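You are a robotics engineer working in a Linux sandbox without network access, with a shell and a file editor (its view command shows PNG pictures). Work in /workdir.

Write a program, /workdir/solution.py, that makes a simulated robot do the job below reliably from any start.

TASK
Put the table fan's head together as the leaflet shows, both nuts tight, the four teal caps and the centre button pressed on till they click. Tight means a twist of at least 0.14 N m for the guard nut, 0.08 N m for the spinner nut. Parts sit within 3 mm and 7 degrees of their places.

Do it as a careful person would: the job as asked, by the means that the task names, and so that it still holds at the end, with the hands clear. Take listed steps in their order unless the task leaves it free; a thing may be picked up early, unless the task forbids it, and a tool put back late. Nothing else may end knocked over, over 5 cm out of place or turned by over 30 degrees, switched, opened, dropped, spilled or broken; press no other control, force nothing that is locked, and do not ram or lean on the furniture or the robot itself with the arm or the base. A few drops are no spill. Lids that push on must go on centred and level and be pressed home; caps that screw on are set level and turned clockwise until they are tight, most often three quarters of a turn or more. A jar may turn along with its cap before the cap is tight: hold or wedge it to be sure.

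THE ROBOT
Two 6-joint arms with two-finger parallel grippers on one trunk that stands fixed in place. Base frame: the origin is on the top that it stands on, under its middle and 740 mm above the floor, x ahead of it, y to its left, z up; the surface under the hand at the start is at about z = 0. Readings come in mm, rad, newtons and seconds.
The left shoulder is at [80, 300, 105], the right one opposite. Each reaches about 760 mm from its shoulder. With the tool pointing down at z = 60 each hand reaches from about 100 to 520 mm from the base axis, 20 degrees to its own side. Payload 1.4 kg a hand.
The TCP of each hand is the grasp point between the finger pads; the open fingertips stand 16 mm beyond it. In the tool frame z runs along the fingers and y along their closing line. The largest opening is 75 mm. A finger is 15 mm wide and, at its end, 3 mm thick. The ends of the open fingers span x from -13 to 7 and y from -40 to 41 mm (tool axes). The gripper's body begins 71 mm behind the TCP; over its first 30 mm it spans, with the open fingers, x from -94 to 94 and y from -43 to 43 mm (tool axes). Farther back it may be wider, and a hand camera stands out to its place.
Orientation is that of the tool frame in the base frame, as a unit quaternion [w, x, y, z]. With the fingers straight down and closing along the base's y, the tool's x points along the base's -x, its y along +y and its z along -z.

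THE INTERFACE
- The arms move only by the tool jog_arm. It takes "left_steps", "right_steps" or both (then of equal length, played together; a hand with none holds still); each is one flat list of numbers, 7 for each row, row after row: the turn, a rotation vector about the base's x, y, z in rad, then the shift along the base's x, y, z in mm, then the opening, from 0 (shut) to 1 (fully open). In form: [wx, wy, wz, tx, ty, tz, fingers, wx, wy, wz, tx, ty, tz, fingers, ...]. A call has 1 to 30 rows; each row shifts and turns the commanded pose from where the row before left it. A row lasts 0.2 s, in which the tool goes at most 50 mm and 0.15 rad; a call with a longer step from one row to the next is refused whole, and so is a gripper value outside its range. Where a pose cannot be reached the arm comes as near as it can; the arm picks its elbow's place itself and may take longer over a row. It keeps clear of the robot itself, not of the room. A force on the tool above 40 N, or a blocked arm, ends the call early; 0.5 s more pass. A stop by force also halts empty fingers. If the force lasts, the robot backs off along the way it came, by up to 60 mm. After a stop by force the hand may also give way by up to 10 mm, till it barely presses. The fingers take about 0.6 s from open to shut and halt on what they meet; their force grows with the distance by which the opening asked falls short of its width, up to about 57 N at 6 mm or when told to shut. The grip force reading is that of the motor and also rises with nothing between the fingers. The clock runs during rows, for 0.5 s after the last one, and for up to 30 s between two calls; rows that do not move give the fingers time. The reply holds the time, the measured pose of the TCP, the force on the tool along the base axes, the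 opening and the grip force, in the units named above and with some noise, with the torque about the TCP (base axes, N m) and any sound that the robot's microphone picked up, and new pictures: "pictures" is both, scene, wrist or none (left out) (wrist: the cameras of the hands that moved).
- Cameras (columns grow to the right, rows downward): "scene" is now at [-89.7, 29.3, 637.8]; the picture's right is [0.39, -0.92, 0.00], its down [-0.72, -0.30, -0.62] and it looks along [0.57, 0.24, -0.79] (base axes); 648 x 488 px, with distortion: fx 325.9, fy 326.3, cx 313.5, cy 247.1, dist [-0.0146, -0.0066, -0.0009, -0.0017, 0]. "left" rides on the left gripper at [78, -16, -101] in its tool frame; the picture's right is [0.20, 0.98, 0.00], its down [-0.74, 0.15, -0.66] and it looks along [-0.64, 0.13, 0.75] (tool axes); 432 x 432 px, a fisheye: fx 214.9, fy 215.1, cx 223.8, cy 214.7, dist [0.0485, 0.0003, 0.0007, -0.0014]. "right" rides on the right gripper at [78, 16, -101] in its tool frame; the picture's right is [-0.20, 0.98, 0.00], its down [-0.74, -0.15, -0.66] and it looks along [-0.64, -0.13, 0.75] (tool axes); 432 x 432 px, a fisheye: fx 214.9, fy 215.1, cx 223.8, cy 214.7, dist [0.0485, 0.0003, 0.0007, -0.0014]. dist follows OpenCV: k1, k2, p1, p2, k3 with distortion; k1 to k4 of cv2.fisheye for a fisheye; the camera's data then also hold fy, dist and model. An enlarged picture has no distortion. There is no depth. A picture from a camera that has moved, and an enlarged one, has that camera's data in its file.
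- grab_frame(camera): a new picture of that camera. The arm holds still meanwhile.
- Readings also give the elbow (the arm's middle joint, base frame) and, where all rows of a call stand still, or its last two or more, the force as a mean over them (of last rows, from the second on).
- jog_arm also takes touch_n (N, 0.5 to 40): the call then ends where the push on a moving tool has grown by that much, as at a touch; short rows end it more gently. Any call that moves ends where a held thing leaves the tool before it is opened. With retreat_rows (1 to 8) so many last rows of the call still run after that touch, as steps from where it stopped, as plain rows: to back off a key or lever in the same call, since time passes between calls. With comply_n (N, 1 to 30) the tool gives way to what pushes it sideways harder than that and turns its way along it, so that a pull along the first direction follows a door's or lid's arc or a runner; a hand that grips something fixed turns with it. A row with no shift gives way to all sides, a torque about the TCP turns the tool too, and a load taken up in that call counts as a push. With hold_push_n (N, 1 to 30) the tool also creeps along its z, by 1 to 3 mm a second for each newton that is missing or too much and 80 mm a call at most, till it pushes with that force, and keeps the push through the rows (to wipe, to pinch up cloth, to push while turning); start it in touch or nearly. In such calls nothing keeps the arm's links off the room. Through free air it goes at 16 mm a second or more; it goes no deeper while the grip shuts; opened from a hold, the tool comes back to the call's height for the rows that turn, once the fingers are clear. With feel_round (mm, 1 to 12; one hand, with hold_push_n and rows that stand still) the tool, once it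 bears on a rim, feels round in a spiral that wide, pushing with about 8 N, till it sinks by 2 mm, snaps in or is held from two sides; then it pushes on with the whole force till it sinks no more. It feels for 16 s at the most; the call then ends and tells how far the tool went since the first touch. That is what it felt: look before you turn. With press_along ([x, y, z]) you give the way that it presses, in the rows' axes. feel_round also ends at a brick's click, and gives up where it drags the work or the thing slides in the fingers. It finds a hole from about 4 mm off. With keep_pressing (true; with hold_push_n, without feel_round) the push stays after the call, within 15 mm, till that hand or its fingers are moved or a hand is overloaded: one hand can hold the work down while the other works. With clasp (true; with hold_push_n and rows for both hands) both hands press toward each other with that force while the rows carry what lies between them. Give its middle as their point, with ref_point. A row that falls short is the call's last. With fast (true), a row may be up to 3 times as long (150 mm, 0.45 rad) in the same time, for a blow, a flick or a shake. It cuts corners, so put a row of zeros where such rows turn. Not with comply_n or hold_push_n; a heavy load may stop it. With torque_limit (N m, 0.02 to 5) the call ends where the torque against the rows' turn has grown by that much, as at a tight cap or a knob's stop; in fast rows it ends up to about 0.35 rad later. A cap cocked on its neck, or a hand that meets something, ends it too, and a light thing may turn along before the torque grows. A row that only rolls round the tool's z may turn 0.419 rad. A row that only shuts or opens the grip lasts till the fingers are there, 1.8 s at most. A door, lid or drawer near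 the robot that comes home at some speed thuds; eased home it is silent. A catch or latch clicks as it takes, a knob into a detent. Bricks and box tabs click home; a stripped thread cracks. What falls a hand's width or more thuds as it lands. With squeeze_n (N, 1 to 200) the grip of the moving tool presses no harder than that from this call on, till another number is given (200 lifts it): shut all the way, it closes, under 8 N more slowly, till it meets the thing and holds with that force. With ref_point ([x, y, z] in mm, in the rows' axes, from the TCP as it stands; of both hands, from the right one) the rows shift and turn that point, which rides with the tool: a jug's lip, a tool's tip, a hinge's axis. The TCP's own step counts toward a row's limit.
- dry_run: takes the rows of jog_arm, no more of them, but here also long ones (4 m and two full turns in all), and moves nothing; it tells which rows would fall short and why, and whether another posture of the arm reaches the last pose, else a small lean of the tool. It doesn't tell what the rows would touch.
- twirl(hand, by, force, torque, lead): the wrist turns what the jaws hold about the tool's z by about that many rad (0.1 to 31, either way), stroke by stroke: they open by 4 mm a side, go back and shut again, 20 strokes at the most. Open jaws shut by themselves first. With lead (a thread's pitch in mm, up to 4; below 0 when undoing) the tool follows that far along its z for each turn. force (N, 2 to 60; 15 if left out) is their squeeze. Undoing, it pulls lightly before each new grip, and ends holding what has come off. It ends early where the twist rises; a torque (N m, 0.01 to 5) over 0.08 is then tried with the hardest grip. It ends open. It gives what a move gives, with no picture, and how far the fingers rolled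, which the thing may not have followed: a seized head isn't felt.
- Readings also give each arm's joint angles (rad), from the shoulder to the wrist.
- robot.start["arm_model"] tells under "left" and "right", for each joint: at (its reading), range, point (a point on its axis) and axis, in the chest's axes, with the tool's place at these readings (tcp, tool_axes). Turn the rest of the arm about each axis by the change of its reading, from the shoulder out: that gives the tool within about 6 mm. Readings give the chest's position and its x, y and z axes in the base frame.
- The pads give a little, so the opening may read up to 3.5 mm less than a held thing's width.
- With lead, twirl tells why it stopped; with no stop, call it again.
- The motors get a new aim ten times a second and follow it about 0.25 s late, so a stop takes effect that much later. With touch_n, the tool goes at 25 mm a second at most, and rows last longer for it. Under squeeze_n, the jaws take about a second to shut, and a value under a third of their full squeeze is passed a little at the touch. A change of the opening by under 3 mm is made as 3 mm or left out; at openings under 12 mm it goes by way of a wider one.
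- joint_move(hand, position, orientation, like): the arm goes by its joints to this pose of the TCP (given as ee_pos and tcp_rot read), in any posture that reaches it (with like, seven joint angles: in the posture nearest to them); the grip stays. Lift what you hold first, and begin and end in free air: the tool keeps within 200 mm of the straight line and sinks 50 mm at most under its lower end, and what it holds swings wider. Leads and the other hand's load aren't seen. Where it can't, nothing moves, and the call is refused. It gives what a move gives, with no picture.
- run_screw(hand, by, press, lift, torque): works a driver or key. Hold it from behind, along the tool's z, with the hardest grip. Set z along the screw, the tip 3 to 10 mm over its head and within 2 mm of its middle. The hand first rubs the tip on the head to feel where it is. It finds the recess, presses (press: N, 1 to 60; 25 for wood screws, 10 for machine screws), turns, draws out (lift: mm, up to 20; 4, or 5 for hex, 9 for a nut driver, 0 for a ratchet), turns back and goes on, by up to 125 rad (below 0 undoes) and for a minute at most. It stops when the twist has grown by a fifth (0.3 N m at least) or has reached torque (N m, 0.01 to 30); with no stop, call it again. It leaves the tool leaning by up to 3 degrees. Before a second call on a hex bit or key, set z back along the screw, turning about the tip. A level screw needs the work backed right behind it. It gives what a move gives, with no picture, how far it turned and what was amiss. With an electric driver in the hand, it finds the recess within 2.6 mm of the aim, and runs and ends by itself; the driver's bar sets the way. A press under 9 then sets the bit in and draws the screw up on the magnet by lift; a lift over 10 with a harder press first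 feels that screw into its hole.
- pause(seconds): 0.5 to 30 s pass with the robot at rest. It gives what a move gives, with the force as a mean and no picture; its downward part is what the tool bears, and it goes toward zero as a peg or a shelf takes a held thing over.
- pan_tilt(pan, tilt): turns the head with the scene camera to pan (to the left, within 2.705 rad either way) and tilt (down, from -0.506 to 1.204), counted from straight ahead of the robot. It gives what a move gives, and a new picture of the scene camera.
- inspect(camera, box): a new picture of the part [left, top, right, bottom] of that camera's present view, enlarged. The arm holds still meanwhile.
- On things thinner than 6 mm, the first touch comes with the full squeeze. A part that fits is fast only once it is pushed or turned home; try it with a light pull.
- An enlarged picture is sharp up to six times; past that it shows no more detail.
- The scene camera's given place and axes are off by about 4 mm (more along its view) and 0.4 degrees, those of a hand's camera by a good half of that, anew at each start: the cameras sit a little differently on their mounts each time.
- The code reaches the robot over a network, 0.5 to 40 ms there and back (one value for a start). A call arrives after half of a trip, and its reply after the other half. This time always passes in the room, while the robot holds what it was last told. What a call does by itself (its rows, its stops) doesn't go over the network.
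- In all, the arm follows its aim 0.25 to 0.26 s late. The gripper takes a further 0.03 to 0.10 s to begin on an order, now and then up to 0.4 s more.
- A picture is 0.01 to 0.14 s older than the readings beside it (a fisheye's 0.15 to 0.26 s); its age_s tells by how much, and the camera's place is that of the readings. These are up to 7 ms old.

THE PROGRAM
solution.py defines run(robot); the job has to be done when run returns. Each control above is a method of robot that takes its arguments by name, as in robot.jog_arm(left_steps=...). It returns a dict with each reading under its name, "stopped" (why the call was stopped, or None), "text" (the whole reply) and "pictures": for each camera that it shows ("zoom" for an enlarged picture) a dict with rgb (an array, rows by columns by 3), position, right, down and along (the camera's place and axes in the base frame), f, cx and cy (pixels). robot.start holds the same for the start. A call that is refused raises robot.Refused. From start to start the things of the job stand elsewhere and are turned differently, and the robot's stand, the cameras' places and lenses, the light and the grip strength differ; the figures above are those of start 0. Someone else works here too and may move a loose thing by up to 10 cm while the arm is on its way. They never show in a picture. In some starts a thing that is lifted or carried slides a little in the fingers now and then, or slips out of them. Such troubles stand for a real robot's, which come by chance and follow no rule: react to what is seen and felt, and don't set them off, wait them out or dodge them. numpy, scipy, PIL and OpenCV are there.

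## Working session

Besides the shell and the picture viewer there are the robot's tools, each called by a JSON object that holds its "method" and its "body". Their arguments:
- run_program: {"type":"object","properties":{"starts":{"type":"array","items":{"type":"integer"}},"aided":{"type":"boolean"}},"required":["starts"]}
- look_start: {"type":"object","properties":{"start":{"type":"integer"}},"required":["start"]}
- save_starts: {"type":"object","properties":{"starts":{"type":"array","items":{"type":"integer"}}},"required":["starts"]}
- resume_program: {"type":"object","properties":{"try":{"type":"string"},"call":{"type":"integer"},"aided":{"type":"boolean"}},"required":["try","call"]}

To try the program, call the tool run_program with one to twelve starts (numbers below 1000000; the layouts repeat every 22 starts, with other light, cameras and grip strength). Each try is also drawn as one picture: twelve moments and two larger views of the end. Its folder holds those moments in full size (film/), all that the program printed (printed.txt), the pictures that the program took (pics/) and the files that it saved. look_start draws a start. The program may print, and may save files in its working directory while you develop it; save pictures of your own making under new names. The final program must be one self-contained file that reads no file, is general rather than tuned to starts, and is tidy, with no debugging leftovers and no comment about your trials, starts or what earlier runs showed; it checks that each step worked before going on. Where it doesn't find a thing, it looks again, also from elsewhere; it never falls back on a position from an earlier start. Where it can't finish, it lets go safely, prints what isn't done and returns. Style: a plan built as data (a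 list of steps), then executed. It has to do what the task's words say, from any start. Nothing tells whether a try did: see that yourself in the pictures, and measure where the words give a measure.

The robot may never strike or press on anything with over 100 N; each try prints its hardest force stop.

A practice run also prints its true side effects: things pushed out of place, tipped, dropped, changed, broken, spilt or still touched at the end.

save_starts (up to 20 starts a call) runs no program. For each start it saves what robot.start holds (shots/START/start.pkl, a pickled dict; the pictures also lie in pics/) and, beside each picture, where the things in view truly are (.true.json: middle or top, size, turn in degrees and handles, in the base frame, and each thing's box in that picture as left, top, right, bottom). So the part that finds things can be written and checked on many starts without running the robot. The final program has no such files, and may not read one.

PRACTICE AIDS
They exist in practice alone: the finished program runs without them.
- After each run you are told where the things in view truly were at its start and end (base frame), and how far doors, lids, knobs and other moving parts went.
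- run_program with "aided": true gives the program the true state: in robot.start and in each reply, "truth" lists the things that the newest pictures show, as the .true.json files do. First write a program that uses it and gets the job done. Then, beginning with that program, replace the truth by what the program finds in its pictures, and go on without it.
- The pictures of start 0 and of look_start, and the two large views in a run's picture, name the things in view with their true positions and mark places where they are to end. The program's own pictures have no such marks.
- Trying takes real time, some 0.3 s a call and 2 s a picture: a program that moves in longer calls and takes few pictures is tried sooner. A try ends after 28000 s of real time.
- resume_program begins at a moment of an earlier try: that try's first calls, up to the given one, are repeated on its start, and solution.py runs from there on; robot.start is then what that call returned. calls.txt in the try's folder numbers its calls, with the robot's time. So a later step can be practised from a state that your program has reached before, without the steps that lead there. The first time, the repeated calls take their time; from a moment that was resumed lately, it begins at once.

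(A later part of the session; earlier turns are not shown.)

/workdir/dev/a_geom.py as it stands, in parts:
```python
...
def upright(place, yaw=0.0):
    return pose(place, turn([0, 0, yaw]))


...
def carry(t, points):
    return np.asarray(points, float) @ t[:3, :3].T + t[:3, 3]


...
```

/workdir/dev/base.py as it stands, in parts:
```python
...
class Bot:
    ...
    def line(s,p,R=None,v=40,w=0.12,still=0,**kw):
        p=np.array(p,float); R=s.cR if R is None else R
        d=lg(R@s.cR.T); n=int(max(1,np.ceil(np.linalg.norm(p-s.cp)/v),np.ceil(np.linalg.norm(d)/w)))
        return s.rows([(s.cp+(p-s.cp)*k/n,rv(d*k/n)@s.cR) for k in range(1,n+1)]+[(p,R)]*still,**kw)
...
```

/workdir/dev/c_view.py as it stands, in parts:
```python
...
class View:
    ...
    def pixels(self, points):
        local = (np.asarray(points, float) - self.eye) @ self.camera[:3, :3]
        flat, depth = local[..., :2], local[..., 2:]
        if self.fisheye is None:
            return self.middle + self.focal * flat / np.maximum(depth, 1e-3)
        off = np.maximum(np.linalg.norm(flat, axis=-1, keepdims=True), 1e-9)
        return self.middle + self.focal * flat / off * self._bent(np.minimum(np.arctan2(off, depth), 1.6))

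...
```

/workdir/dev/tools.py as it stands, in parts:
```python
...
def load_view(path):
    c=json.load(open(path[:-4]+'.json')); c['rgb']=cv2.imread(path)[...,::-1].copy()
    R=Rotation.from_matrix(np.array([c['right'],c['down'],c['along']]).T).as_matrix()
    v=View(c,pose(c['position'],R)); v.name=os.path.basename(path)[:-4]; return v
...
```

```bash
cd /workdir; cat dev/base.py dev/tools.py dev/cal1.py dev/cal3.py dev/e3.py
```

```text
import numpy as np, pickle, time
from scipy.spatial.transform import Rotation as Rot
np.set_printoptions(precision=2,suppress=True,linewidth=160)
def rv(v):
    v=np.asarray(v,float); a=np.linalg.norm(v)
    if a<1e-12: return np.eye(3)
    k=v/a; K=np.array([[0,-k[2],k[1]],[k[2],0,-k[0]],[-k[1],k[0],0]])
    return np.eye(3)+np.sin(a)*K+(1-np.cos(a))*K@K
def lg(R): return Rot.from_matrix(R).as_rotvec()
class Arm:
    def __init__(s,start,hand='left'):
        m=start['arm_model'][hand]; idx=[0,1,3,4,5,6]
        c=np.array(start['chest position'])
        s.at=np.array(m['at'])[idx]; s.rng=np.array(m['range'])[idx]
        s.pt=np.array(m['point'])[idx]+c; s.ax=np.array(m['axis'])[idx]
        s.ax/=np.linalg.norm(s.ax,axis=1)[:,None]
        s.tcp=np.array(m['tcp'])+c; s.R0=Rot.from_matrix(np.array(m['tool_axes']).T).as_matrix()
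    def fk(s,q,jac=False):
        R=np.eye(3); t=np.zeros(3); A=[];P=[]
        for i in range(6):
            a=R@s.ax[i]; p=R@s.pt[i]+t; A.append(a);P.append(p)
            Ri=rv(a*(q[i]-s.at[i])); R=Ri@R; t=Ri@(t-p)+p
        p=R@s.tcp+t
        if jac:
            A=np.array(A);P=np.array(P)
            return p,R@s.R0,np.vstack([np.cross(A,p-P).T,A.T]),P
        return p,R@s.R0
    def ik(s,p,R,q0=None,n=60):
        q=np.array(s.at if q0 is None else q0,float)
        for k in range(n):
            pp,RR,J,_=s.fk(q,True)
            e=np.r_[p-pp,lg(R@RR.T)*200]
            if np.linalg.norm(e)<0.05: return q,0
            J=J.copy();J[3:]*=200
            dq=np.linalg.solve(J.T@J+30*np.eye(6),J.T@e)
            dq*=min(1,0.3/np.abs(dq).max())
            q=np.clip(q+dq,s.rng[:,0],s.rng[:,1])
        return q,np.linalg.norm(e)
def tool(psi,th):
    """tool leaning by th toward azimuth psi (deg), closing line level"""
    return rv([0,0,np.radians(psi)])@rv([0,-np.radians(th),0])@np.diag([-1.,1,-1])
def qR(q): return Rot.from_quat([q[1],q[2],q[3],q[0]]).as_matrix()
def Rq(R): q=Rot.from_matrix(R).as_quat(); return [q[3],q[0],q[1],q[2]]
class Bot:
    def __init__(s,robot,start=None):
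        s.r=robot; s.A=Arm(start or robot.start); s.log=[]; s.take(robot.start,'start'); s.cp=s.p.copy(); s.cR=s.R.copy(); s.g=1.
    def take(s,r,tag):
        s.last=r
        if 'left_ee_pos' in r:
            s.p=np.array(r['left_ee_pos']); s.R=qR(r['left_tcp_rot']); s.q=np.array(r['left_joint angles'])[[0,1,3,4,5,6]]
        e={k:v for k,v in r.items() if k not in('pictures',)}; e['tag']=tag
        if hasattr(s,'cp'): e['cp']=s.cp.copy(); e['cR']=s.cR.copy()
        s.log.append(e); return r
    def rows(s,poses,**kw):
        out=[]
        for p,R in poses:
            out.append(list(lg(R@s.cR.T))+list(p-s.cp)+[s.g]); s.cp=np.array(p,float); s.cR=R
        for i in range(0,len(out),30):
            r=s.take(s.r.jog_arm(left_steps=[float(v) for row in out[i:i+30] for v in row],**kw),'jog')
            if r['stopped']: print('STOP',r['stopped'],r['text']); break
        return r
    def line(s,p,R=None,v=40,w=0.12,still=0,**kw):
        p=np.array(p,float); R=s.cR if R is None else R
        d=lg(R@s.cR.T); n=int(max(1,np.ceil(np.linalg.norm(p-s.cp)/v),np.ceil(np.linalg.norm(d)/w)))
        return s.rows([(s.cp+(p-s.cp)*k/n,rv(d*k/n)@s.cR) for k in range(1,n+1)]+[(p,R)]*still,**kw)
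    def joint(s,p,R,**kw):
        q0,_=s.A.ik(s.cp,s.cR,s.q); q1,e=s.A.ik(np.array(p,float),R,q0)
        assert e<1,('unreachable',p,e,q1)
        n=2
        while True:
            P=[s.A.fk(q0+(q1-q0)*k/n) for k in range(n+1)]
            if all(np.linalg.norm(a[0]-b[0])<40 and np.linalg.norm(lg(a[1]@b[1].T))<0.13 for a,b in zip(P,P[1:])): break
            n+=1
        return s.rows(P[1:],**kw)
    def show(s,tag=''):
        r=s.last
        print(tag,'t',r['t'],'p',s.p,'err',s.p-s.cp,np.degrees(lg(s.R@s.cR.T)),'F',r['left_force'],r['left_moment'],'w',r['left_gripper_width'],r['left_gripper_force'],'q',s.q.round(3).tolist())
    def zoom(s,cam,box):
        r=s.take(s.r.inspect(camera=cam,box=[float(b) for b in box]),'zoom'); return r['pictures']['zoom']
    def frame(s,cam):
        r=s.take(s.r.grab_frame(camera=cam),'frame'); return r['pictures'][cam]
    def save(s): pickle.dump(s.log,open('log.pkl','wb'))
def proj(c,P):
    d=np.asarray(P,float)-c['position']; x=d@c['right'];y=d@c['down'];z=d@c['along']
    if c.get('model')=='fisheye':
        r=np.hypot(x,y); t=np.arctan2(r,z); k=c['dist']; td=t*(1+k[0]*t**2+k[1]*t**4+k[2]*t**6+k[3]*t**8)
        return np.stack([c['cx']+c['f']*td*x/r,c['cy']+c['fy']*td*y/r],-1)
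    return np.stack([c['cx']+c['f']*x/z,c['cy']+c['f']*y/z],-1)
def cam_now(b):
    c=dict(b.r.start['pictures']['left']); st=b.r.start
    R0=qR(st['left_tcp_rot']); p0=np.array(st['left_ee_pos']); D=b.R@R0.T
    for k in('right','down','along'): c[k]=D@c[k]
    c['position']=b.p+D@(c['position']-p0); return c
def zoom_at(b,P,rad):
    c=cam_now(b); P=np.array(P,float); v=P-c['position']; v/=np.linalg.norm(v)
    a=np.cross(v,c['down']); a/=np.linalg.norm(a); d=np.cross(v,a)
    u=proj(c,[P+rad*(a*np.cos(t)+d*np.sin(t)) for t in np.arange(8)*np.pi/4])
    return b.zoom('left',np.clip(np.r_[u.min(0),u.max(0)],0,431))
import sys,json,glob,pickle,os
def _load(*names):
    for n in names: exec(compile(open(f'/workdir/dev/{n}.py').read(),n+'.py','exec'),globals())
_load('a_geom','b_mesh','c_view','d_parts')
np.set_printoptions(precision=2,suppress=True,linewidth=170)
def load_view(path):
    c=json.load(open(path[:-4]+'.json')); c['rgb']=cv2.imread(path)[...,::-1].copy()
    R=Rotation.from_matrix(np.array([c['right'],c['down'],c['along']]).T).as_matrix()
    v=View(c,pose(c['position'],R)); v.name=os.path.basename(path)[:-4]; return v
def draw(view,items,k=2,screens=(),gain=1.3):
    im=cv2.resize(np.clip(view.rgb[...,::-1]*gain,0,255).astype(np.uint8),None,fx=k,fy=k,interpolation=cv2.INTER_CUBIC)
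    for (mesh,at),col in zip(items,[(0,0,255),(0,255,255),(255,0,255),(255,255,0)]*9):
        c=Contour(view,mesh,at,screens,4.0)
        for u in (c.pixels+0.5)*k-0.5: cv2.circle(im,tuple(np.rint(u*16).astype(int)),14,col,-1,cv2.LINE_AA,4)
    cv2.putText(im,getattr(view,'name',''),(4,16),0,0.55,(255,255,0),1)
    return im
def sheet(ims,cols,path='/workdir/pics/m.png'):
    h=max(i.shape[0] for i in ims); w=max(i.shape[1] for i in ims)
    W=np.zeros((h*((len(ims)+cols-1)//cols),w*cols,3),np.uint8)
    for i,im in enumerate(ims): W[(i//cols)*h:(i//cols)*h+im.shape[0],(i%cols)*w:(i%cols)*w+im.shape[1]]=im
    cv2.imwrite(path,W)
def dimfit(views,ats,build,P,free,reaches=(8,6,4,3,2,2),sig=None):
    """joint fit of per-view poses and shape parameters"""
    P=dict(P); ats=list(ats); P0=dict(P); nf=len(free)
    for reach in reaches:
        mesh=build(P); F=[]
        for v,at in zip(views,ats):
            c=Contour(v,mesh,at,(),3.0); off,cl=nearest_edges(v,c,reach); F.append((c,(c.pixels*c.normals).sum(1)+off,cl))
        def miss(mesh,ats):
            out=[]
            for v,at,(c,aim,cl) in zip(views,ats,F):
                a,b=mesh.points[c.ends[:,0]],mesh.points[c.ends[:,1]]
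                out.append((v.pixels(carry(at,a+(b-a)*c.share[:,None]))*c.normals).sum(1)-aim)
            return np.concatenate(out)
        cl=np.concatenate([f[2] for f in F]); m=miss(mesh,ats); J=[]
        for k in free:
            Q=dict(P);Q[k]+=1e-2; J.append((miss(build(Q),ats)-m)/1e-2)
        for i in range(len(ats)):
            for d in np.diag([1e-2]*3+[1e-4]*3):
                A=list(ats);A[i]=nudged(A[i],d); J.append((miss(mesh,A)-m)/d.max())
        J=np.stack(J,1); x=np.zeros(J.shape[1]); S=np.r_[np.full(nf,1.0),np.tile(sig if sig is not None else [.01]*3+[100]*3,len(ats))]
        for wd in (1,.7,.5,.4):
            r=m+J@x; w=cl/(1+(r/(wd*reach))**2)**2; H=J.T@(J*w[:,None])+np.diag(S); x-=np.linalg.solve(H,J.T@(w*r)+S*x)
        for k,d in zip(free,x): P[k]+=d
        ats=[nudged(a,x[nf+6*i:nf+6*i+6]) for i,a in enumerate(ats)]
    r=m+J@x; sd=np.sqrt(np.diag(np.linalg.inv(H)))
    print('q',np.mean((cl>.25)&(abs(r)<1.2)).round(2),{k:f'{P[k]:.2f}±{s:.2f}' for k,s in zip(free,sd)})
    return P,ats
def as_view(c):
    R=Rotation.from_matrix(np.array([c['right'],c['down'],c['along']]).T).as_matrix()
    return View(c,pose(c['position'],R))
import sys; sys.path.insert(0,'/workdir/dev')
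from tools import *
from kin import Arm
from scipy.optimize import least_squares
M={'housing':housing_mesh(),'rear':rear_guard_mesh(),'front':front_guard_mesh()}
def chain(A,q):
    T=np.eye(4); out=[]
    for i in range(6):
        R=turn(A.ax[i]*(q[i]-A.at[i])); T=T@pose(A.pt[i]-R@A.pt[i],R); out.append(T)
    return out
def grav(A,q):
    C=chain(A,q); P=A.pt
    com=[(1,1.47,(P[1]+P[2])/2),(2,0.98,(P[2]+P[3])/2),(3,0.47,(P[3]+P[4])/2),(4,0.4,P[5]+[0,0,20]),(5,0.8,P[5]+[0,0,-45])]
    tau=np.zeros(6)
    for k,m,c in com:
        w=carry(C[k],c)
        for j in range(k+1): tau[j]+=(C[j][:3,:3]@A.ax[j])@np.cross(w-carry(C[j],P[j]),[0,0,-9.81*m])/1000
    return tau
def truecam(A,x,q,cam):
    dq=x[:6]+x[12:18]*grav(A,q)
    return chain(A,q+dq)[-1]@inverse(chain(A,q)[-1])@cam@pose(x[6:9],turn(x[9:12]))
SIG=np.r_[[.03]*6,2,2,2,[.005]*3,[.01]*6]
def process(run):
    shots,truth,st=pickle.load(open(f'/workdir/runs/{run}/shots.pkl','rb')); A=Arm(st)
    T={t['name']:t for t in truth}
    O={k:upright(T[n]['centre'][:2]+[11],T[n]['yaw']*DEG) for k,n in(('housing','fan housing'),('rear','rear guard'),('front','front guard'))}
    x=np.zeros(18); obs=[]
    for name,c,q,p,R,cp in shots:
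        v=as_view(c); given=v.camera; v.camera=truecam(A,x,q,given)
        G=O[name]; ray=G[:3,3]-v.eye
        f=locate(v,M[name],[shifted(G,ray*k) for k in(0,-.03,.03,-.06,.06)],25 if len(obs)<4 else 10,[10,10,10,.1,.1,.1])
        if f.quality>0.45: obs.append((name,q,given,inverse(v.camera)@f.at,f,v))
        else: print('bad',name,f.quality); continue
        def res(x):
            return np.r_[np.concatenate([gap(truecam(A,x,q,g)@rel,O[n])/[1,1,1,.005,.005,.005] for n,q,g,rel,_,_ in obs]),x/SIG]
        if len(obs)<8 or len(obs)%4==0: x=least_squares(res,x,x_scale=SIG,max_nfev=4).x
    x=least_squares(res,x,x_scale=SIG).x
    print('offs',x[:6]/DEG,'mount',x[6:9],x[9:12]/DEG,'compl deg/Nm',x[12:]/DEG)
    for n,q,g,rel,f,v in obs: print(n[:4],f'{f.quality:.2f}',gap(g@rel,O[n])*([1]*3+[1/DEG]*3),gap(truecam(A,x,q,g)@rel,O[n])*([1]*3+[1/DEG]*3),grav(A,q)[1:])
    pickle.dump(([(n,q,g,rel,f.information,v.camera) for n,q,g,rel,f,v in obs],O,st,x),open(f'/workdir/runs/{run}/obs.pkl','wb'))
if __name__=='__main__':
    np.set_printoptions(formatter={'float':lambda v:f'{v:5.2f}'})
    for r in sys.argv[1:]: process(r)
from cal2 import *
for run in ('008_start2','008_start7'):
    fit(run,['tool','base'],1); fit(run,['tool','base','back']); fit(run,['off','tool','back','base'],1); r=fit(run,['off','tool','comp','back','base'],1); fit(run,['off','tool','comp','back','base','gain']); fit(run,['off','tool','comp','back','base','link']); fit(run,['off','tool','comp','back','base','sin','cos'])
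print(r[[1,3,5,7,9]])
def run(robot):
    b=Bot(robot); import os
    T={t['name']:np.array(t['centre']) for t in robot.start['truth']}
    H=np.array([510,100,0.]); shots=[]
    def go(p,d,th,roll=0):
        az=np.degrees(np.arctan2(p[1]-300,p[0]-60)); b.joint(p,tool(az+d,th)@rv([np.radians(roll),0,0]),)
        b.line(b.cp,still=1)
    def shot(name,P,rad):
        c=zoom_at(b,P,rad); shots.append((name,c,b.q.copy(),b.p.copy(),b.R.copy(),b.cp.copy()))
    def h(): shot('housing',H+[0,0,75],68)
    go([440,260,170],0,20); h()
    for p,d,th,ro in [([510,100,165],0,30,0),([510,100,165],40,35,0),([510,100,165],0,30,0),([510,100,165],-40,35,0),([510,100,165],0,30,0),
        ([510,100,200],0,50,0),([510,100,165],0,30,0),([470,120,150],0,15,0),([510,100,165],0,30,0),([560,60,190],20,45,0),([450,170,150],-30,25,0),([450,40,160],30,25,0),
        ([480,120,170],0,30,25),([480,120,170],0,30,-25),([400,150,130],0,0,0),([420,140,250],0,35,0),([350,200,100],-10,30,0),([440,130,150],70,20,0),([440,130,150],-70,20,0)]:
        try: go(p,d,th,ro); h()
        except AssertionError as e: print(e)
    G=T['rear guard']
    for p,d,th in [([560,170,180],0,45),([620,150,170],0,55),([620,170,150],-20,58),([660,160,130],0,55)]:
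        go(p,d,th); shot('rear',G,110)
    G=T['front guard']
    go([400,220,160],0,20)
    for p,d,th in [([300,150,140],0,0),(G+[30,0,110],0,0),(G+[20,0,100],30,10),(G+[20,0,100],-30,10),(G+[10,10,100],0,25)]:
        go(p,d,th); b.show('front'); shot('front',G,110)
    pickle.dump((shots,robot.start['truth'],{k:v for k,v in robot.start.items() if k not in('pictures',)}),open('shots.pkl','wb'))
    go([300,250,100],0,0)
    for p in ([234,277,30],[184,255,30],[206,321,30],[161,91,30],[192,208,30],[169,121,55]):
      for d,th in ((0,20),(0,30),(45,30),(-45,30),(70,30),(-70,30)):
        az=np.degrees(np.arctan2(p[1]-300,p[0]-60))
        r=robot.dry_run(left_steps=list(lg(tool(az+d,th)@b.R.T))+list(np.array(p)-b.p)+[1]); print(p,d,th,r['text'][:150].replace('\n',' '))
    print(r)
```

View /workdir/start0/pics/000_scene.png

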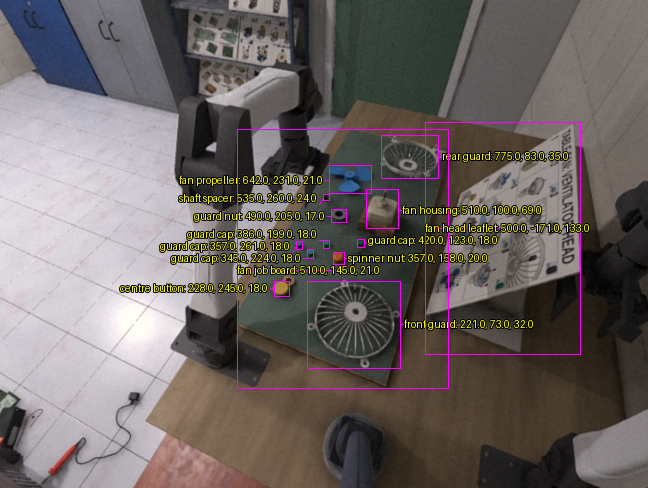

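```bash
cd /workdir; ls runs/007_start18/pics runs/006_start18/pics runs/003_start0/pics | grep -v json | tr '\n' ' '; cat dev/cal2.py dev/e2.py dev/f4.py; python -c "
import json
for t in json.load(open('shots/18/pics/000_scene.true.json')): print(t)
"; ls shots/18 shots/18/pics
```

```text
runs/003_start0/pics: 000_left.png 000_right.png 000_scene.png 001_zoom.png 002_zoom.png 003_zoom.png 004_zoom.png 005_zoom.png 006_zoom.png  runs/006_start18/pics: 000_left.png 000_right.png 000_scene.png 027_scene.png 029_zoom.png 030_zoom.png 033_zoom.png 034_zoom.png 035_left.png 036_zoom.png 038_left.png 039_zoom.png 040_zoom.png  runs/007_start18/pics: 000_left.png 000_right.png 000_scene.png 003_left.png 006_left.png 007_zoom.png 008_zoom.png 012_left.png 013_zoom.png 016_left.png 017_zoom.png 021_left.png 022_zoom.png 023_zoom.png 024_zoom.png 027_left.png 028_zoom.png 029_zoom.png 033_left.png 034_zoom.png 035_zoom.png 038_left.png 039_zoom.png 040_zoom.png 043_left.png 044_zoom.png 048_left.png 049_zoom.png 052_left.png 053_zoom.png 054_zoom.png import sys; sys.path.insert(0,'/workdir/dev')
from cal1 import *
np.set_printoptions(formatter={'float':lambda v:f'{v:5.2f}'})
def fit(run,use,show=False):
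    obs,O,st,_=pickle.load(open(f'/workdir/runs/{run}/obs.pkl','rb')); A=Arm(st)
    Q=np.array([o[1] for o in obs]); D=np.clip(np.diff(np.vstack([A.at,Q]),axis=0)/0.004,-1,1); G=[grav(A,q) for q in Q]
    T0=pose(A.tcp,A.R0); F=[chain(A,q)[-1]@T0 for q in Q]
    blocks=dict(off=[.05]*6,tool=[10,10,10,.1,.1,.1],comp=[1e-6,.003,.003,.02,.02,1e-6],back=[.005]*6,base=[15,15,15,.06,.06,.06],rear=[.5,.5,.1,1e-4,1e-4,.01],front=[.5,.5,.1,1e-4,1e-4,.01],
       gain=[.02]*6,link=[2]*6,sin=[.01]*6,cos=[.01]*6)
    use=use+['rear','front']; S=np.concatenate([blocks[u] for u in use])
    def res(x):
        P={k:np.zeros(6) for k in blocks}; P.update({u:(x*S)[6*i:6*i+6] for i,u in enumerate(use)}); out=[]
        for (n,q,g,rel,I,_),d,tau,f in zip(obs,D,G,F):
            dq=P['off']+P['comp']*tau-P['back']*d+P['gain']*(q-A.at)+P['sin']*np.sin(2*q)+P['cos']*np.cos(2*q)
            C=chain(A,q+dq); T=C[-1]@T0
            T=shifted(T,C[1][:3,:3]@[P['link'][0],0,P['link'][1]]+C[2][:3,:3]@[P['link'][2],0,P['link'][3]]+C[3][:3,:3]@[P['link'][4],0,P['link'][5]])
            T=nudged(np.eye(4),P['base'])@T@nudged(np.eye(4),P['tool'])
            out.append(gap(T@inverse(f)@g@rel,nudged(O[n],P[n]) if n in P else O[n]))
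        return np.array(out),P
    W=np.array([.4,.4,.4,.002,.002,.002])
    x=least_squares(lambda x:np.r_[(res(x)[0]/W).ravel(),x],np.zeros(len(S)),max_nfev=8).x
    r,P=res(x); k=np.array([1]*3+[1/DEG]*3)
    print(run,use[:-2],'rms',np.sqrt((r**2).mean(0))*k)
    if show:
        for u in use: print('   ',u,P[u]*(k if u in('tool','base','rear','front') else 1 if u=='link' else 1/DEG))
    return r*k
if __name__=='__main__':
  for run in ('008_start2','008_start7'):
    fit(run,['tool'],1); fit(run,['off','tool']); fit(run,['off','tool','comp']); fit(run,['off','tool','comp','back'],1); fit(run,['off','tool','comp','back','base']);fit(run,['off','tool','comp','back','link']); fit(run,['off','tool','comp','back','gain'],1)
def run(robot):
    b=Bot(robot)
    T={t['name']:np.array(t['centre']) for t in robot.start['truth']}
    print(T)
    H=np.array([510,100,0.])
    def go(p,d,th):
        az=np.degrees(np.arctan2(p[1]-300,p[0]-60)); b.joint(p,tool(az+d,th)); b.line(b.cp,still=1); b.show('at')
    go([440,260,150],0,20); b.frame('left')
    go([510,100,165],0,30); b.frame('left'); zoom_at(b,H+[0,0,100],45); zoom_at(b,H+[0,0,60],80)
    go([510,100,165],40,35); b.frame('left'); zoom_at(b,H+[0,0,100],45)
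    go([510,100,165],-40,35); b.frame('left'); zoom_at(b,H+[0,0,100],45)
    go([640,110,165],0,60); b.frame('left'); zoom_at(b,T['rear guard'],105); zoom_at(b,T['rear guard']-[0,0,22],40); zoom_at(b,T['rear guard']+[-66,66,15],25)
    go([640,260,140],0,60); b.frame('left'); zoom_at(b,T['fan propeller'],80); zoom_at(b,T['fan propeller'],28)
    go([540,260,80],0,30); b.frame('left'); zoom_at(b,T['shaft spacer'],25); zoom_at(b,T['guard nut'],35)
    go([380,200,80],0,0); b.frame('left'); zoom_at(b,T['spinner nut'],25); zoom_at(b,[381,214,18],25)
    go([234,277,80],0,0); b.frame('left'); zoom_at(b,T['centre button'],45)
    go([234,277,70],0,45); b.frame('left'); zoom_at(b,T['centre button'],45)
    go([220,130,150],0,0); b.frame('left'); zoom_at(b,T['front guard'],115); zoom_at(b,T['front guard']+[0,0,20],35)
    b.save()
import sys; sys.path.insert(0,'/workdir/dev')
from tools import *
D='/workdir/runs/007_start18/pics/'; S='/workdir/runs/003_start0/pics/'; S6='/workdir/runs/006_start18/pics/'
ims=[]
def go(files,gs,build,P,fixed,variants=((),),yaws=(0,),show=(0,),reach=14):
    vs=[load_view(f) for f in files]; best=None
    for var in variants:
        b=lambda P:build(P,*var)
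        fs=[locate(v,b(P),[shifted(g,(g[:3,3]-v.eye)*k)@upright([0,0,0],y*DEG) for y in yaws for k in(0,.04,-.04)],reach,[10,10,10,.03,.03,.3],keep=5) for v,g in zip(vs,gs)]
        print(var,[round(f.quality,2) for f in fs],end=' ')
        P2,ats=dimfit(vs,[f.at for f in fs],b,P,[k for k in P if k not in fixed],(6,4,3,2,2),sig=[.01]*3+[3000,3000,10])
    for i in show: ims.append(draw(vs[i],[(b(P2),ats[i])],1.1)[:475,:475])
    return P2,ats,vs
def cap(P,n=20): return Mesh(lathe([(0,0),(P['r'],0),(P['r'],14-P['c']),(P['r']-P['d'],14),(0,14)],n),tone=(-1,.5,.5))
go([D+'040_zoom.png',S+'006_zoom.png'],[upright([381,214,11]),upright([386,199,11])],cap,dict(r=7.5,c=1,d=1),[],[(16,),(24,),(20,)],(0,6,12))
def spacer(P,n=20): return Mesh(lathe([(P['h'],0),(7.5,0),(7.5,P['z']),(P['h']+P['c'],P['z']),(P['h'],P['z']-P['d']),(P['h'],0)],n),lathe([(P['p'],-8),(P['p'],0)],n),tone=(-1,-1,-1))
go([D+'034_zoom.png',S+'005_zoom.png'],[upright([535,260,19])]*2,spacer,dict(h=3.3,c=.8,d=.8,z=10,p=6),[],[(16,),(24,),(20,)],(0,6,12))
def lobed(prof,lobes,n):
    a=np.arange(n)*2*np.pi/n
    return [np.c_[(r-d*(1-np.cos(lobes*a))/2)*np.cos(a),(r-d*(1-np.cos(lobes*a))/2)*np.sin(a),np.full(n,z)] for r,d,z in prof]
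def nut(P,l=10,n=40): return Mesh(lobed([(P['h'],0,0),(P['r'],P['d'],0),(P['r'],P['d'],12-P['c']),(P['r']-P['e'],P['d'],12),(P['h'],0,12),(P['h'],0,0)],l,n),tone=(1,.3,1))
go([D+'035_zoom.png',S+'005_zoom.png'],[upright([490,205,11])]*2,nut,dict(h=10.5,r=20,d=2,c=.8,e=.8),[],[(12,48),(10,60),(10,40)],(0,9,18,27),show=(0,))
def spin(P,l=12,n=48): return Mesh(lobed([(0,0,0),(P['r'],P['d'],0),(P['r'],P['d'],P['z1']),(P['r2'],0,P['z1']+.01),(P['r2'],0,P['z2']),(P['r3'],0,17),(0,0,17)],l,n),tone=(1,0,-1))
go([D+'039_zoom.png',S+'006_zoom.png'],[upright([367,167,11]),upright([357,158,11])],spin,dict(r=13,d=1,z1=8,r2=12.3,z2=12,r3=8),[],[(10,40),(14,56),(12,48)],(0,8,15,23))
def button(P,n=24): return Mesh(lathe([(0,0),(6,0),(6,P['z0']),(P['r'],P['z0']),(P['r'],14-P['c']),(P['r']-P['d'],14),(0,14)],n),tone=(1,.5,-1))
go([D+'044_zoom.png',D+'049_zoom.png',S+'006_zoom.png'],[upright([234,277,11])]*2+[upright([228,245,11])],button,dict(r=17,z0=6,c=2,d=2),['r'],[(28,),(32,),(24,)],(0,5,10),show=(1,))
def hub(P,n=24): return Mesh(lathe([(P['h'],0),(P['r'],0),(P['r'],20-P['c']),(P['r']-P['d'],20),(P['h'],20),(P['h'],0)],n),tone=(-1,0,1))
P,ats,vs=go([S+'005_zoom.png',S6+'034_zoom.png',D+'028_zoom.png',D+'029_zoom.png'],[upright([642,231,11],np.pi)]+[upright([693,269,11],-89*DEG)]+[upright([703,266,22],-89*DEG)]*2,hub,dict(r=15,h=3.2,c=1,d=1),['r'],show=(0,1,2),reach=18)
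pickle.dump(ats,open('/tmp/hub.pkl','wb'))
sheet(ims,4)
time_s
things
shots/18:
pics
start.pkl

shots/18/pics:
000_left.json
000_left.png
000_left.true.json
000_right.json
000_right.png
000_right.true.json
000_scene.json
000_scene.png
000_scene.true.json
```

```bash
cd /workdir; cat dev/mont.py; python dev/mont.py 3 1.1 runs/003_start0/pics/005_zoom.png runs/006_start18/pics/034_zoom.png runs/007_start18/pics/{028,029}_zoom.png runs/007_start18/pics/{003,027}_left.png; python -c "
import json
for t in json.load(open('shots/18/pics/000_scene.true.json'))['things']: print(t)
"
```

```text
import sys,glob
from PIL import Image,ImageDraw
# usage: mont.py cols scale files...
cols=int(sys.argv[1]); sc=float(sys.argv[2]); fs=sys.argv[3:]
ims=[Image.open(f).convert('RGB') for f in fs]
ims=[i.resize((int(i.width*sc),int(i.height*sc)),Image.LANCZOS) for i in ims]
w=max(i.width for i in ims);h=max(i.height for i in ims)
W=Image.new('RGB',(w*cols,h*((len(ims)+cols-1)//cols)))
for i,im in enumerate(ims):
    ImageDraw.Draw(im).text((3,3),fs[i].split('/')[-1][:-4],fill=(255,255,0)); W.paste(im,((i%cols)*w,(i//cols)*h))
W.save('/workdir/pics/m.png'); print(W.size)
(2136, 1072)
{'name': 'rear guard', 'centre': [676.0, 76.0, 35.0], 'size': [164.0, 164.0, 48.0], 'yaw': -177.0, 'tilt': 0, 'foot_top_z': [11.0, 59.0], 'box': [380, 147, 444, 196]}
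{'name': 'shaft spacer', 'centre': [535.0, 260.0, 24.0], 'size': [15.0, 15.0, 10.0], 'yaw': -180.0, 'tilt': 0, 'foot_top_z': [19.0, 29.0], 'box': [326, 188, 331, 194]}
{'name': 'fan propeller', 'centre': [693.0, 269.0, 21.0], 'size': [126.0, 125.0, 20.0], 'yaw': -89.0, 'tilt': 0, 'foot_top_z': [11.0, 31.0], 'box': [328, 143, 369, 169]}
{'name': 'front guard', 'centre': [181.0, 108.0, 32.0], 'size': [164.0, 164.0, 42.0], 'yaw': 170.0, 'tilt': 0, 'foot_top_z': [11.0, 53.0], 'box': [283, 289, 382, 385]}
{'name': 'guard nut', 'centre': [490.0, 205.0, 17.0], 'size': [40.0, 40.0, 12.0], 'yaw': 180.0, 'tilt': 0, 'foot_top_z': [11.0, 23.0], 'box': [334, 204, 350, 218]}
{'name': 'spinner nut', 'centre': [367.0, 167.0, 20.0], 'size': [26.0, 26.0, 17.0], 'yaw': 132.0, 'tilt': 0, 'foot_top_z': [11.0, 28.0], 'box': [333, 245, 344, 258]}
{'name': 'guard cap', 'centre': [366.0, 267.0, 18.0], 'size': [15.0, 15.0, 14.0], 'yaw': 90.0, 'tilt': 0, 'foot_top_z': [11.0, 25.0], 'box': [295, 234, 302, 243]}
{'name': 'guard cap', 'centre': [381.0, 214.0, 18.0], 'size': [15.0, 15.0, 14.0], 'yaw': 148.0, 'tilt': 0, 'foot_top_z': [11.0, 25.0], 'box': [319, 237, 325, 244]}
{'name': 'guard cap', 'centre': [327.0, 218.0, 18.0], 'size': [15.0, 15.0, 14.0], 'yaw': 170.0, 'tilt': 0, 'foot_top_z': [11.0, 25.0], 'box': [308, 253, 314, 262]}
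{'name': 'guard cap', 'centre': [369.0, 99.0, 18.0], 'size': [15.0, 15.0, 14.0], 'yaw': -123.0, 'tilt': 0, 'foot_top_z': [11.0, 25.0], 'box': [364, 256, 371, 265]}
{'name': 'centre button', 'centre': [234.0, 277.0, 18.0], 'size': [34.0, 34.0, 14.0], 'yaw': 89.0, 'tilt': 0, 'foot_top_z': [11.0, 26.0], 'box': [260, 273, 277, 288]}
{'name': 'fan head leaflet', 'centre': [515.0, -165.0, 133.0], 'size': [420.0, 193.0, 265.0], 'yaw': 176.0, 'tilt': 0, 'foot_top_z': [0.0, 265.0], 'box': [430, 110, 591, 350]}
{'name': 'fan job board', 'centre': [510.0, 145.0, 21.0], 'size': [780.0, 335.0, 41.0], 'yaw': -180.0, 'tilt': 0, 'foot_top_z': [0.0, 41.0], 'box': [234, 120, 458, 392]}
{'name': 'fan housing', 'centre': [510.0, 100.0, 69.0], 'size': [64.0, 64.0, 115.0], 'yaw': -180.0, 'tilt': 0, 'foot_top_z': [11.0, 126.0], 'box': [371, 183, 404, 224]}
```

View /workdir/pics/m.png

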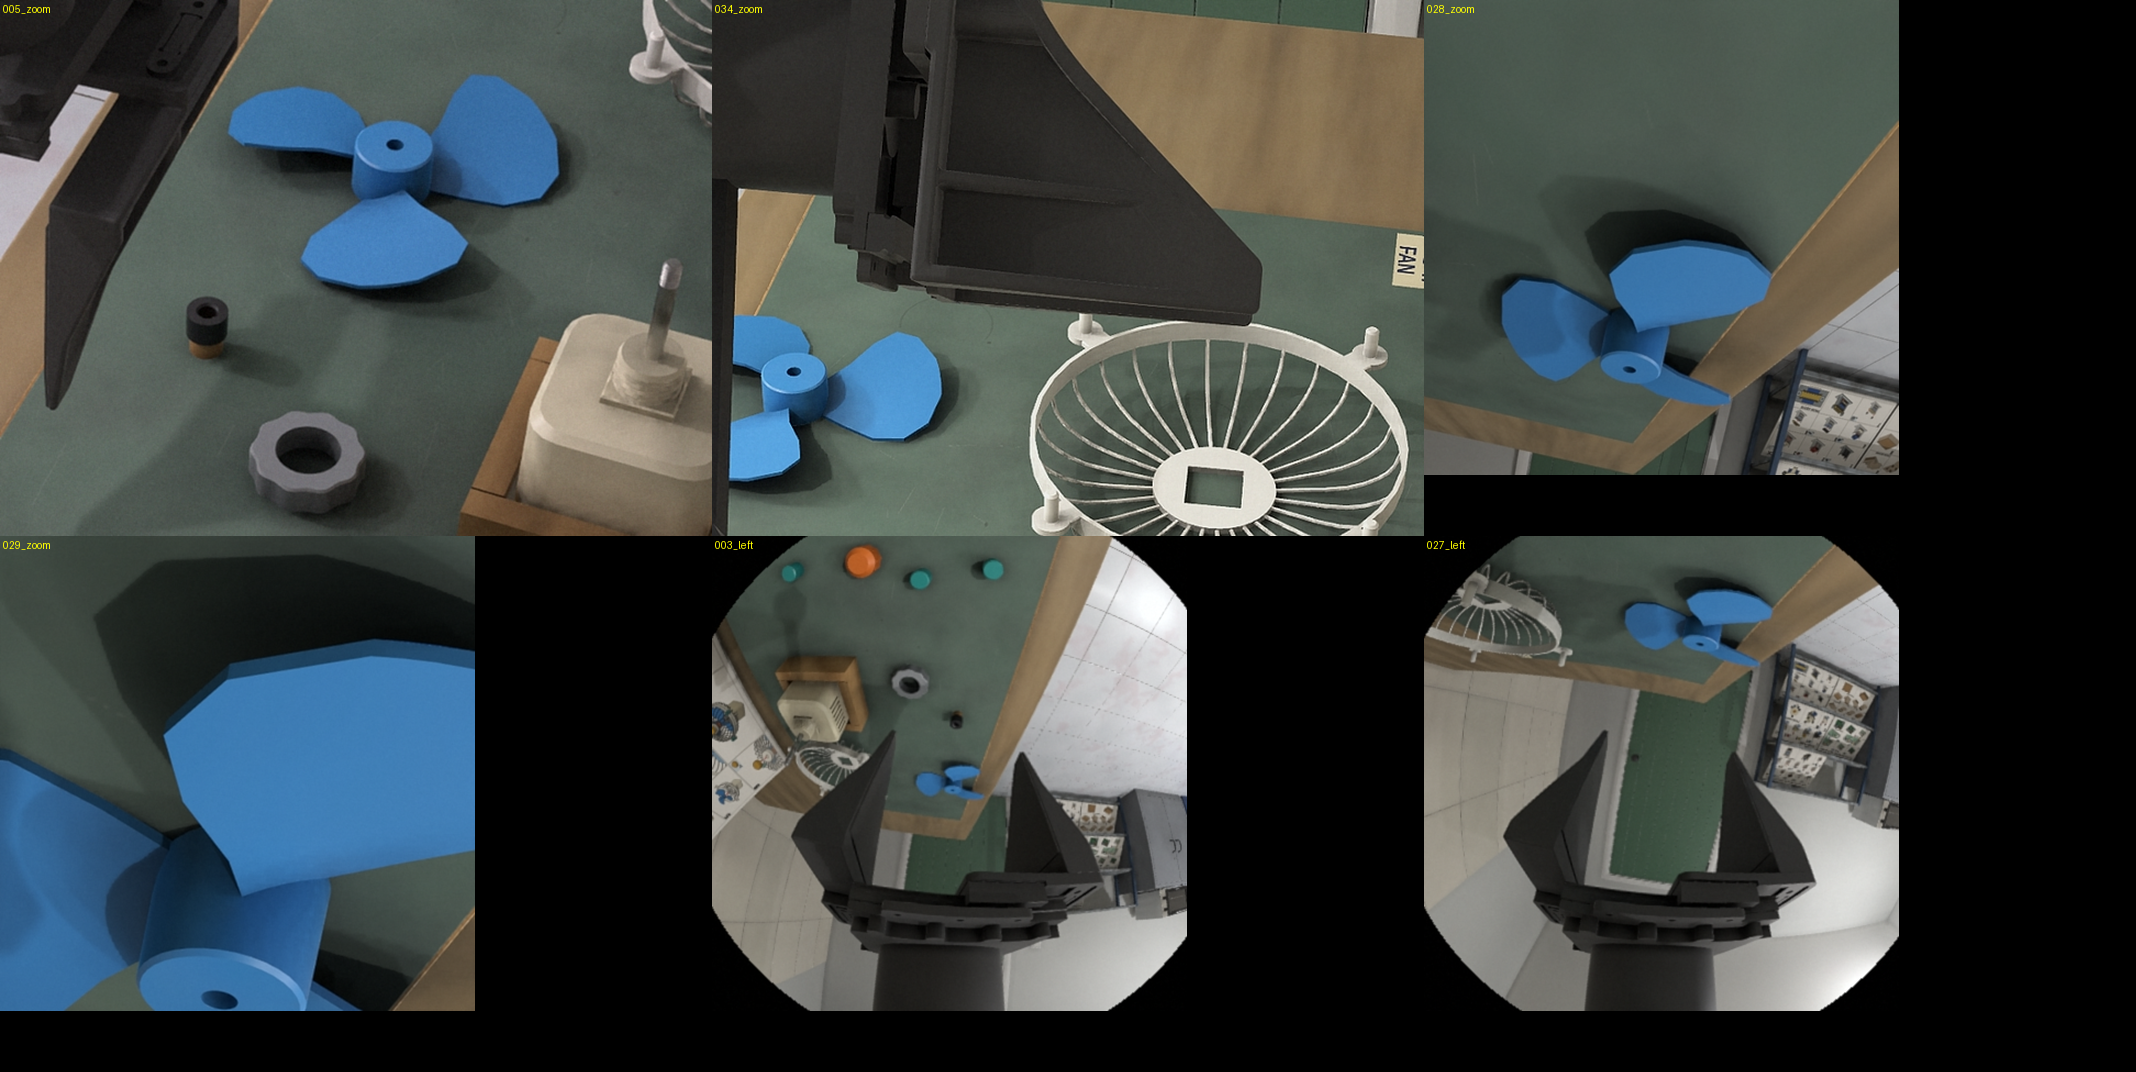

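```bash
cd /workdir; python - <<'E'
import cv2,numpy as np
def crop(f,b,k):
    im=cv2.imread(f)[b[1]:b[3],b[0]:b[2]]; im=cv2.resize(np.clip(im*1.3,0,255).astype(np.uint8),None,fx=k,fy=k,interpolation=cv2.INTER_CUBIC)
    for x in range((b[0]//20+1)*20,b[2],20):
        X=int((x-b[0]+.5)*k); cv2.line(im,(X,0),(X,8),(0,255,255)); cv2.putText(im,str(x),(X-12,20),0,.4,(0,255,255))
    for y in range((b[1]//20+1)*20,b[3],20):
        Y=int((y-b[1]+.5)*k); cv2.line(im,(0,Y),(8,Y),(0,255,255)); cv2.putText(im,str(y),(10,Y+4),0,.4,(0,255,255))
    return im
a=crop('runs/003_start0/pics/005_zoom.png',(200,60,520,280),4)
cv2.imwrite('pics/m.png',a)
E
```

```text
(no output)
```

View /workdir/pics/m.png

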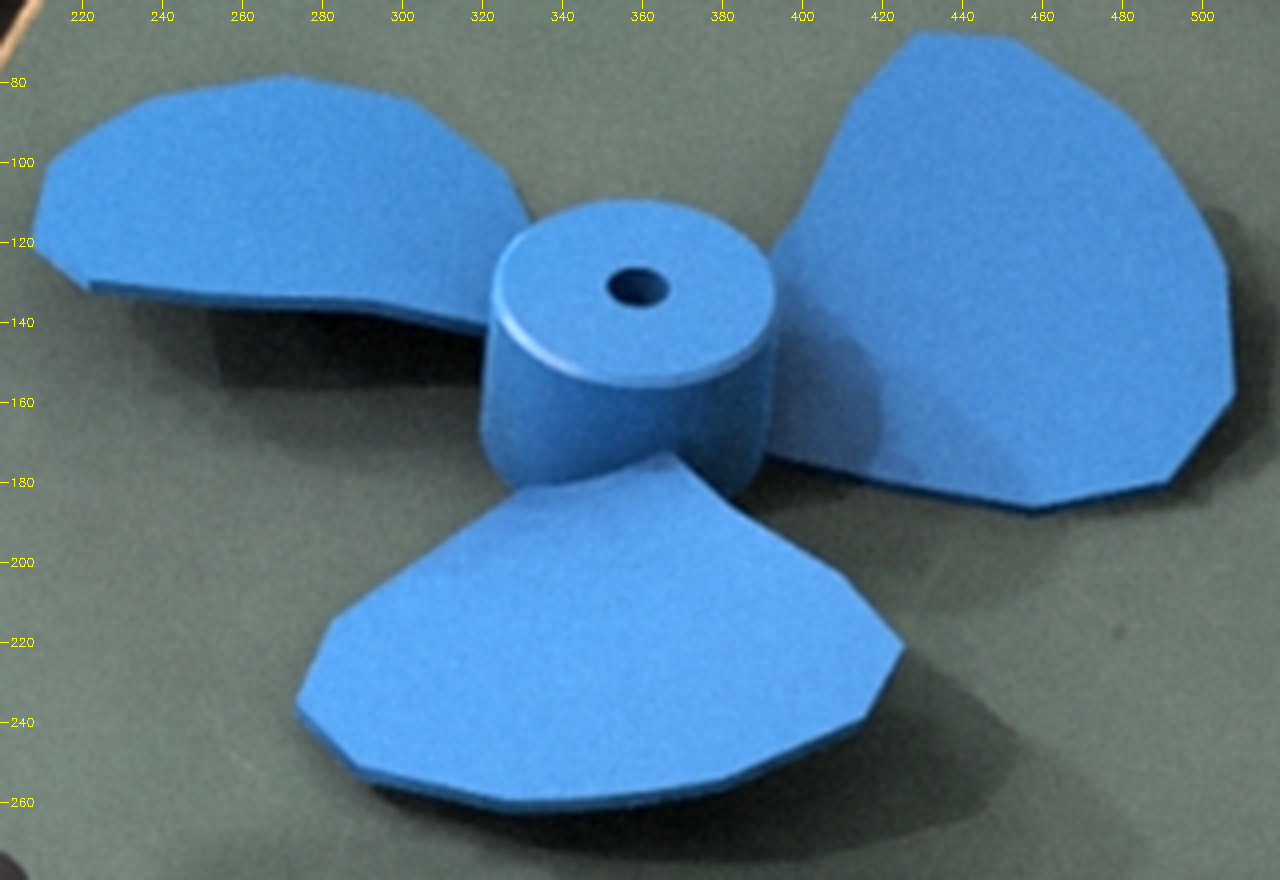

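```bash
cd /workdir; cat > dev/f5.py <<'E'
import sys; sys.path.insert(0,'/workdir/dev')
from tools import *
from scipy.optimize import least_squares
D='/workdir/runs/007_start18/pics/'; S='/workdir/runs/003_start0/pics/'; S6='/workdir/runs/006_start18/pics/'
ats=pickle.load(open('/tmp/hub.pkl','rb')); v=load_view(S+'005_zoom.png')
F=[(728,508),(843,573),(904,646),(866,716),(725,778),(515,800),(360,765),(296,706),(331,622)]
R=[(800,215),(853,100),(915,33),(1010,37),(1125,115),(1227,265),(1235,393),(1168,481),(1035,507)]
L=[(370,300),(200,290),(90,282),(34,246),(47,165),(150,98),(288,74),(412,99),(502,166)]
U=(np.array([F,R,L])+.5)/4-.5+[200,60]
at=upright(ats[0][:3,3],np.pi); print(ats[0][:3,3])
for i in range(9):
    r=least_squares(lambda p:np.concatenate([v.pixels(carry(at@upright([0,0,0],k*120*DEG),p))-U[k,i] for k in range(3)]),[40,0,10.])
    p=r.x; print(p,np.hypot(p[0],p[1]).round(1),(np.arctan2(p[1],p[0])/DEG).round(1),r.fun)
E
python dev/f5.py
```

```text
[641.31 219.89  10.78]
[21.47 17.58 13.02] 27.7 39.3 [ 0.07  0.05 -0.04  0.05  0.02 -0.1 ]
[30.33 32.63 15.93] 44.5 47.1 [ 0.51  1.05  0.52 -0.88  1.62  0.07]
[38.59 41.56 16.39] 56.7 47.1 [ 0.3   0.26 -0.36  0.33  0.02 -0.59]
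[48.62 41.04 14.98] 63.6 40.2 [ 0.53  0.66 -1.27  0.89 -0.27 -1.67]
[59.61 30.05 12.48] 66.8 26.7 [ 0.28 -0.07  0.21  0.17  0.12 -0.03]
[66.22 10.28  7.9 ] 67.0 8.8 [-0.52  0.48 -0.68 -0.44 -0.04 -0.22]
[63.52 -6.82  4.7 ] 63.9 -6.1 [-0.22 -0.12 -0.4   0.21 -0.49 -0.22]
[ 54.48 -16.81   2.05] 57.0 -17.1 [-0.19 -0.73 -0.04  0.49 -0.87  0.14]
[ 40.31 -17.97   1.27] 44.1 -24.0 [ 0.07 -0.41  0.37  0.14 -0.14  0.32]
```

```bash
cd /workdir; python - <<'E'
import cv2,numpy as np
ims=[]
for n in ('036_zoom','039_zoom','040_zoom','035_left','038_left','029_zoom'):
    im=cv2.imread(f'runs/006_start18/pics/{n}.png'); im=(255*(im/255.)**.55).astype(np.uint8)
    im=cv2.resize(im,(648,648) if im.shape[0]==432 else (648,488),interpolation=cv2.INTER_CUBIC); im=np.pad(im,((0,648-im.shape[0]),(0,0),(0,0))); ims.append(im)
cv2.imwrite('pics/m.png',np.vstack([np.hstack(ims[:3]),np.hstack(ims[3:])]))
E
grep -n "" runs/006_start18/calls.txt | tail -14 | cut -c1-160; cat runs/006_start18/pics/036_zoom.json; ls runs/006_start18
```

```text
23:23 18.2 s jog_arm
24:24 19.4 s pan_tilt
25:25 24.1 s jog_arm
26:26 24.1 s inspect
27:27 24.1 s inspect
28:28 27.3 s jog_arm
29:29 27.3 s inspect
30:30 27.3 s inspect
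31:31 27.3 s grab_frame
32:32 27.3 s inspect
33:33 28.5 s jog_arm
34:34 28.5 s grab_frame
35:35 28.5 s inspect
36:36 28.5 s inspect
{"position": [313.5, 155.0, 284.6], "right": [0.6806, 0.0638, -0.7299], "down": [0.4871, 0.7047, 0.5158], "along": [0.5472, -0.7066, 0.4486], "f": 569.0, "cx": 212.0, "cy": 184.1, "age_s": 0.197}calls.txt
film
film.png
log.pkl
pics
printed.txt
solution.py
```

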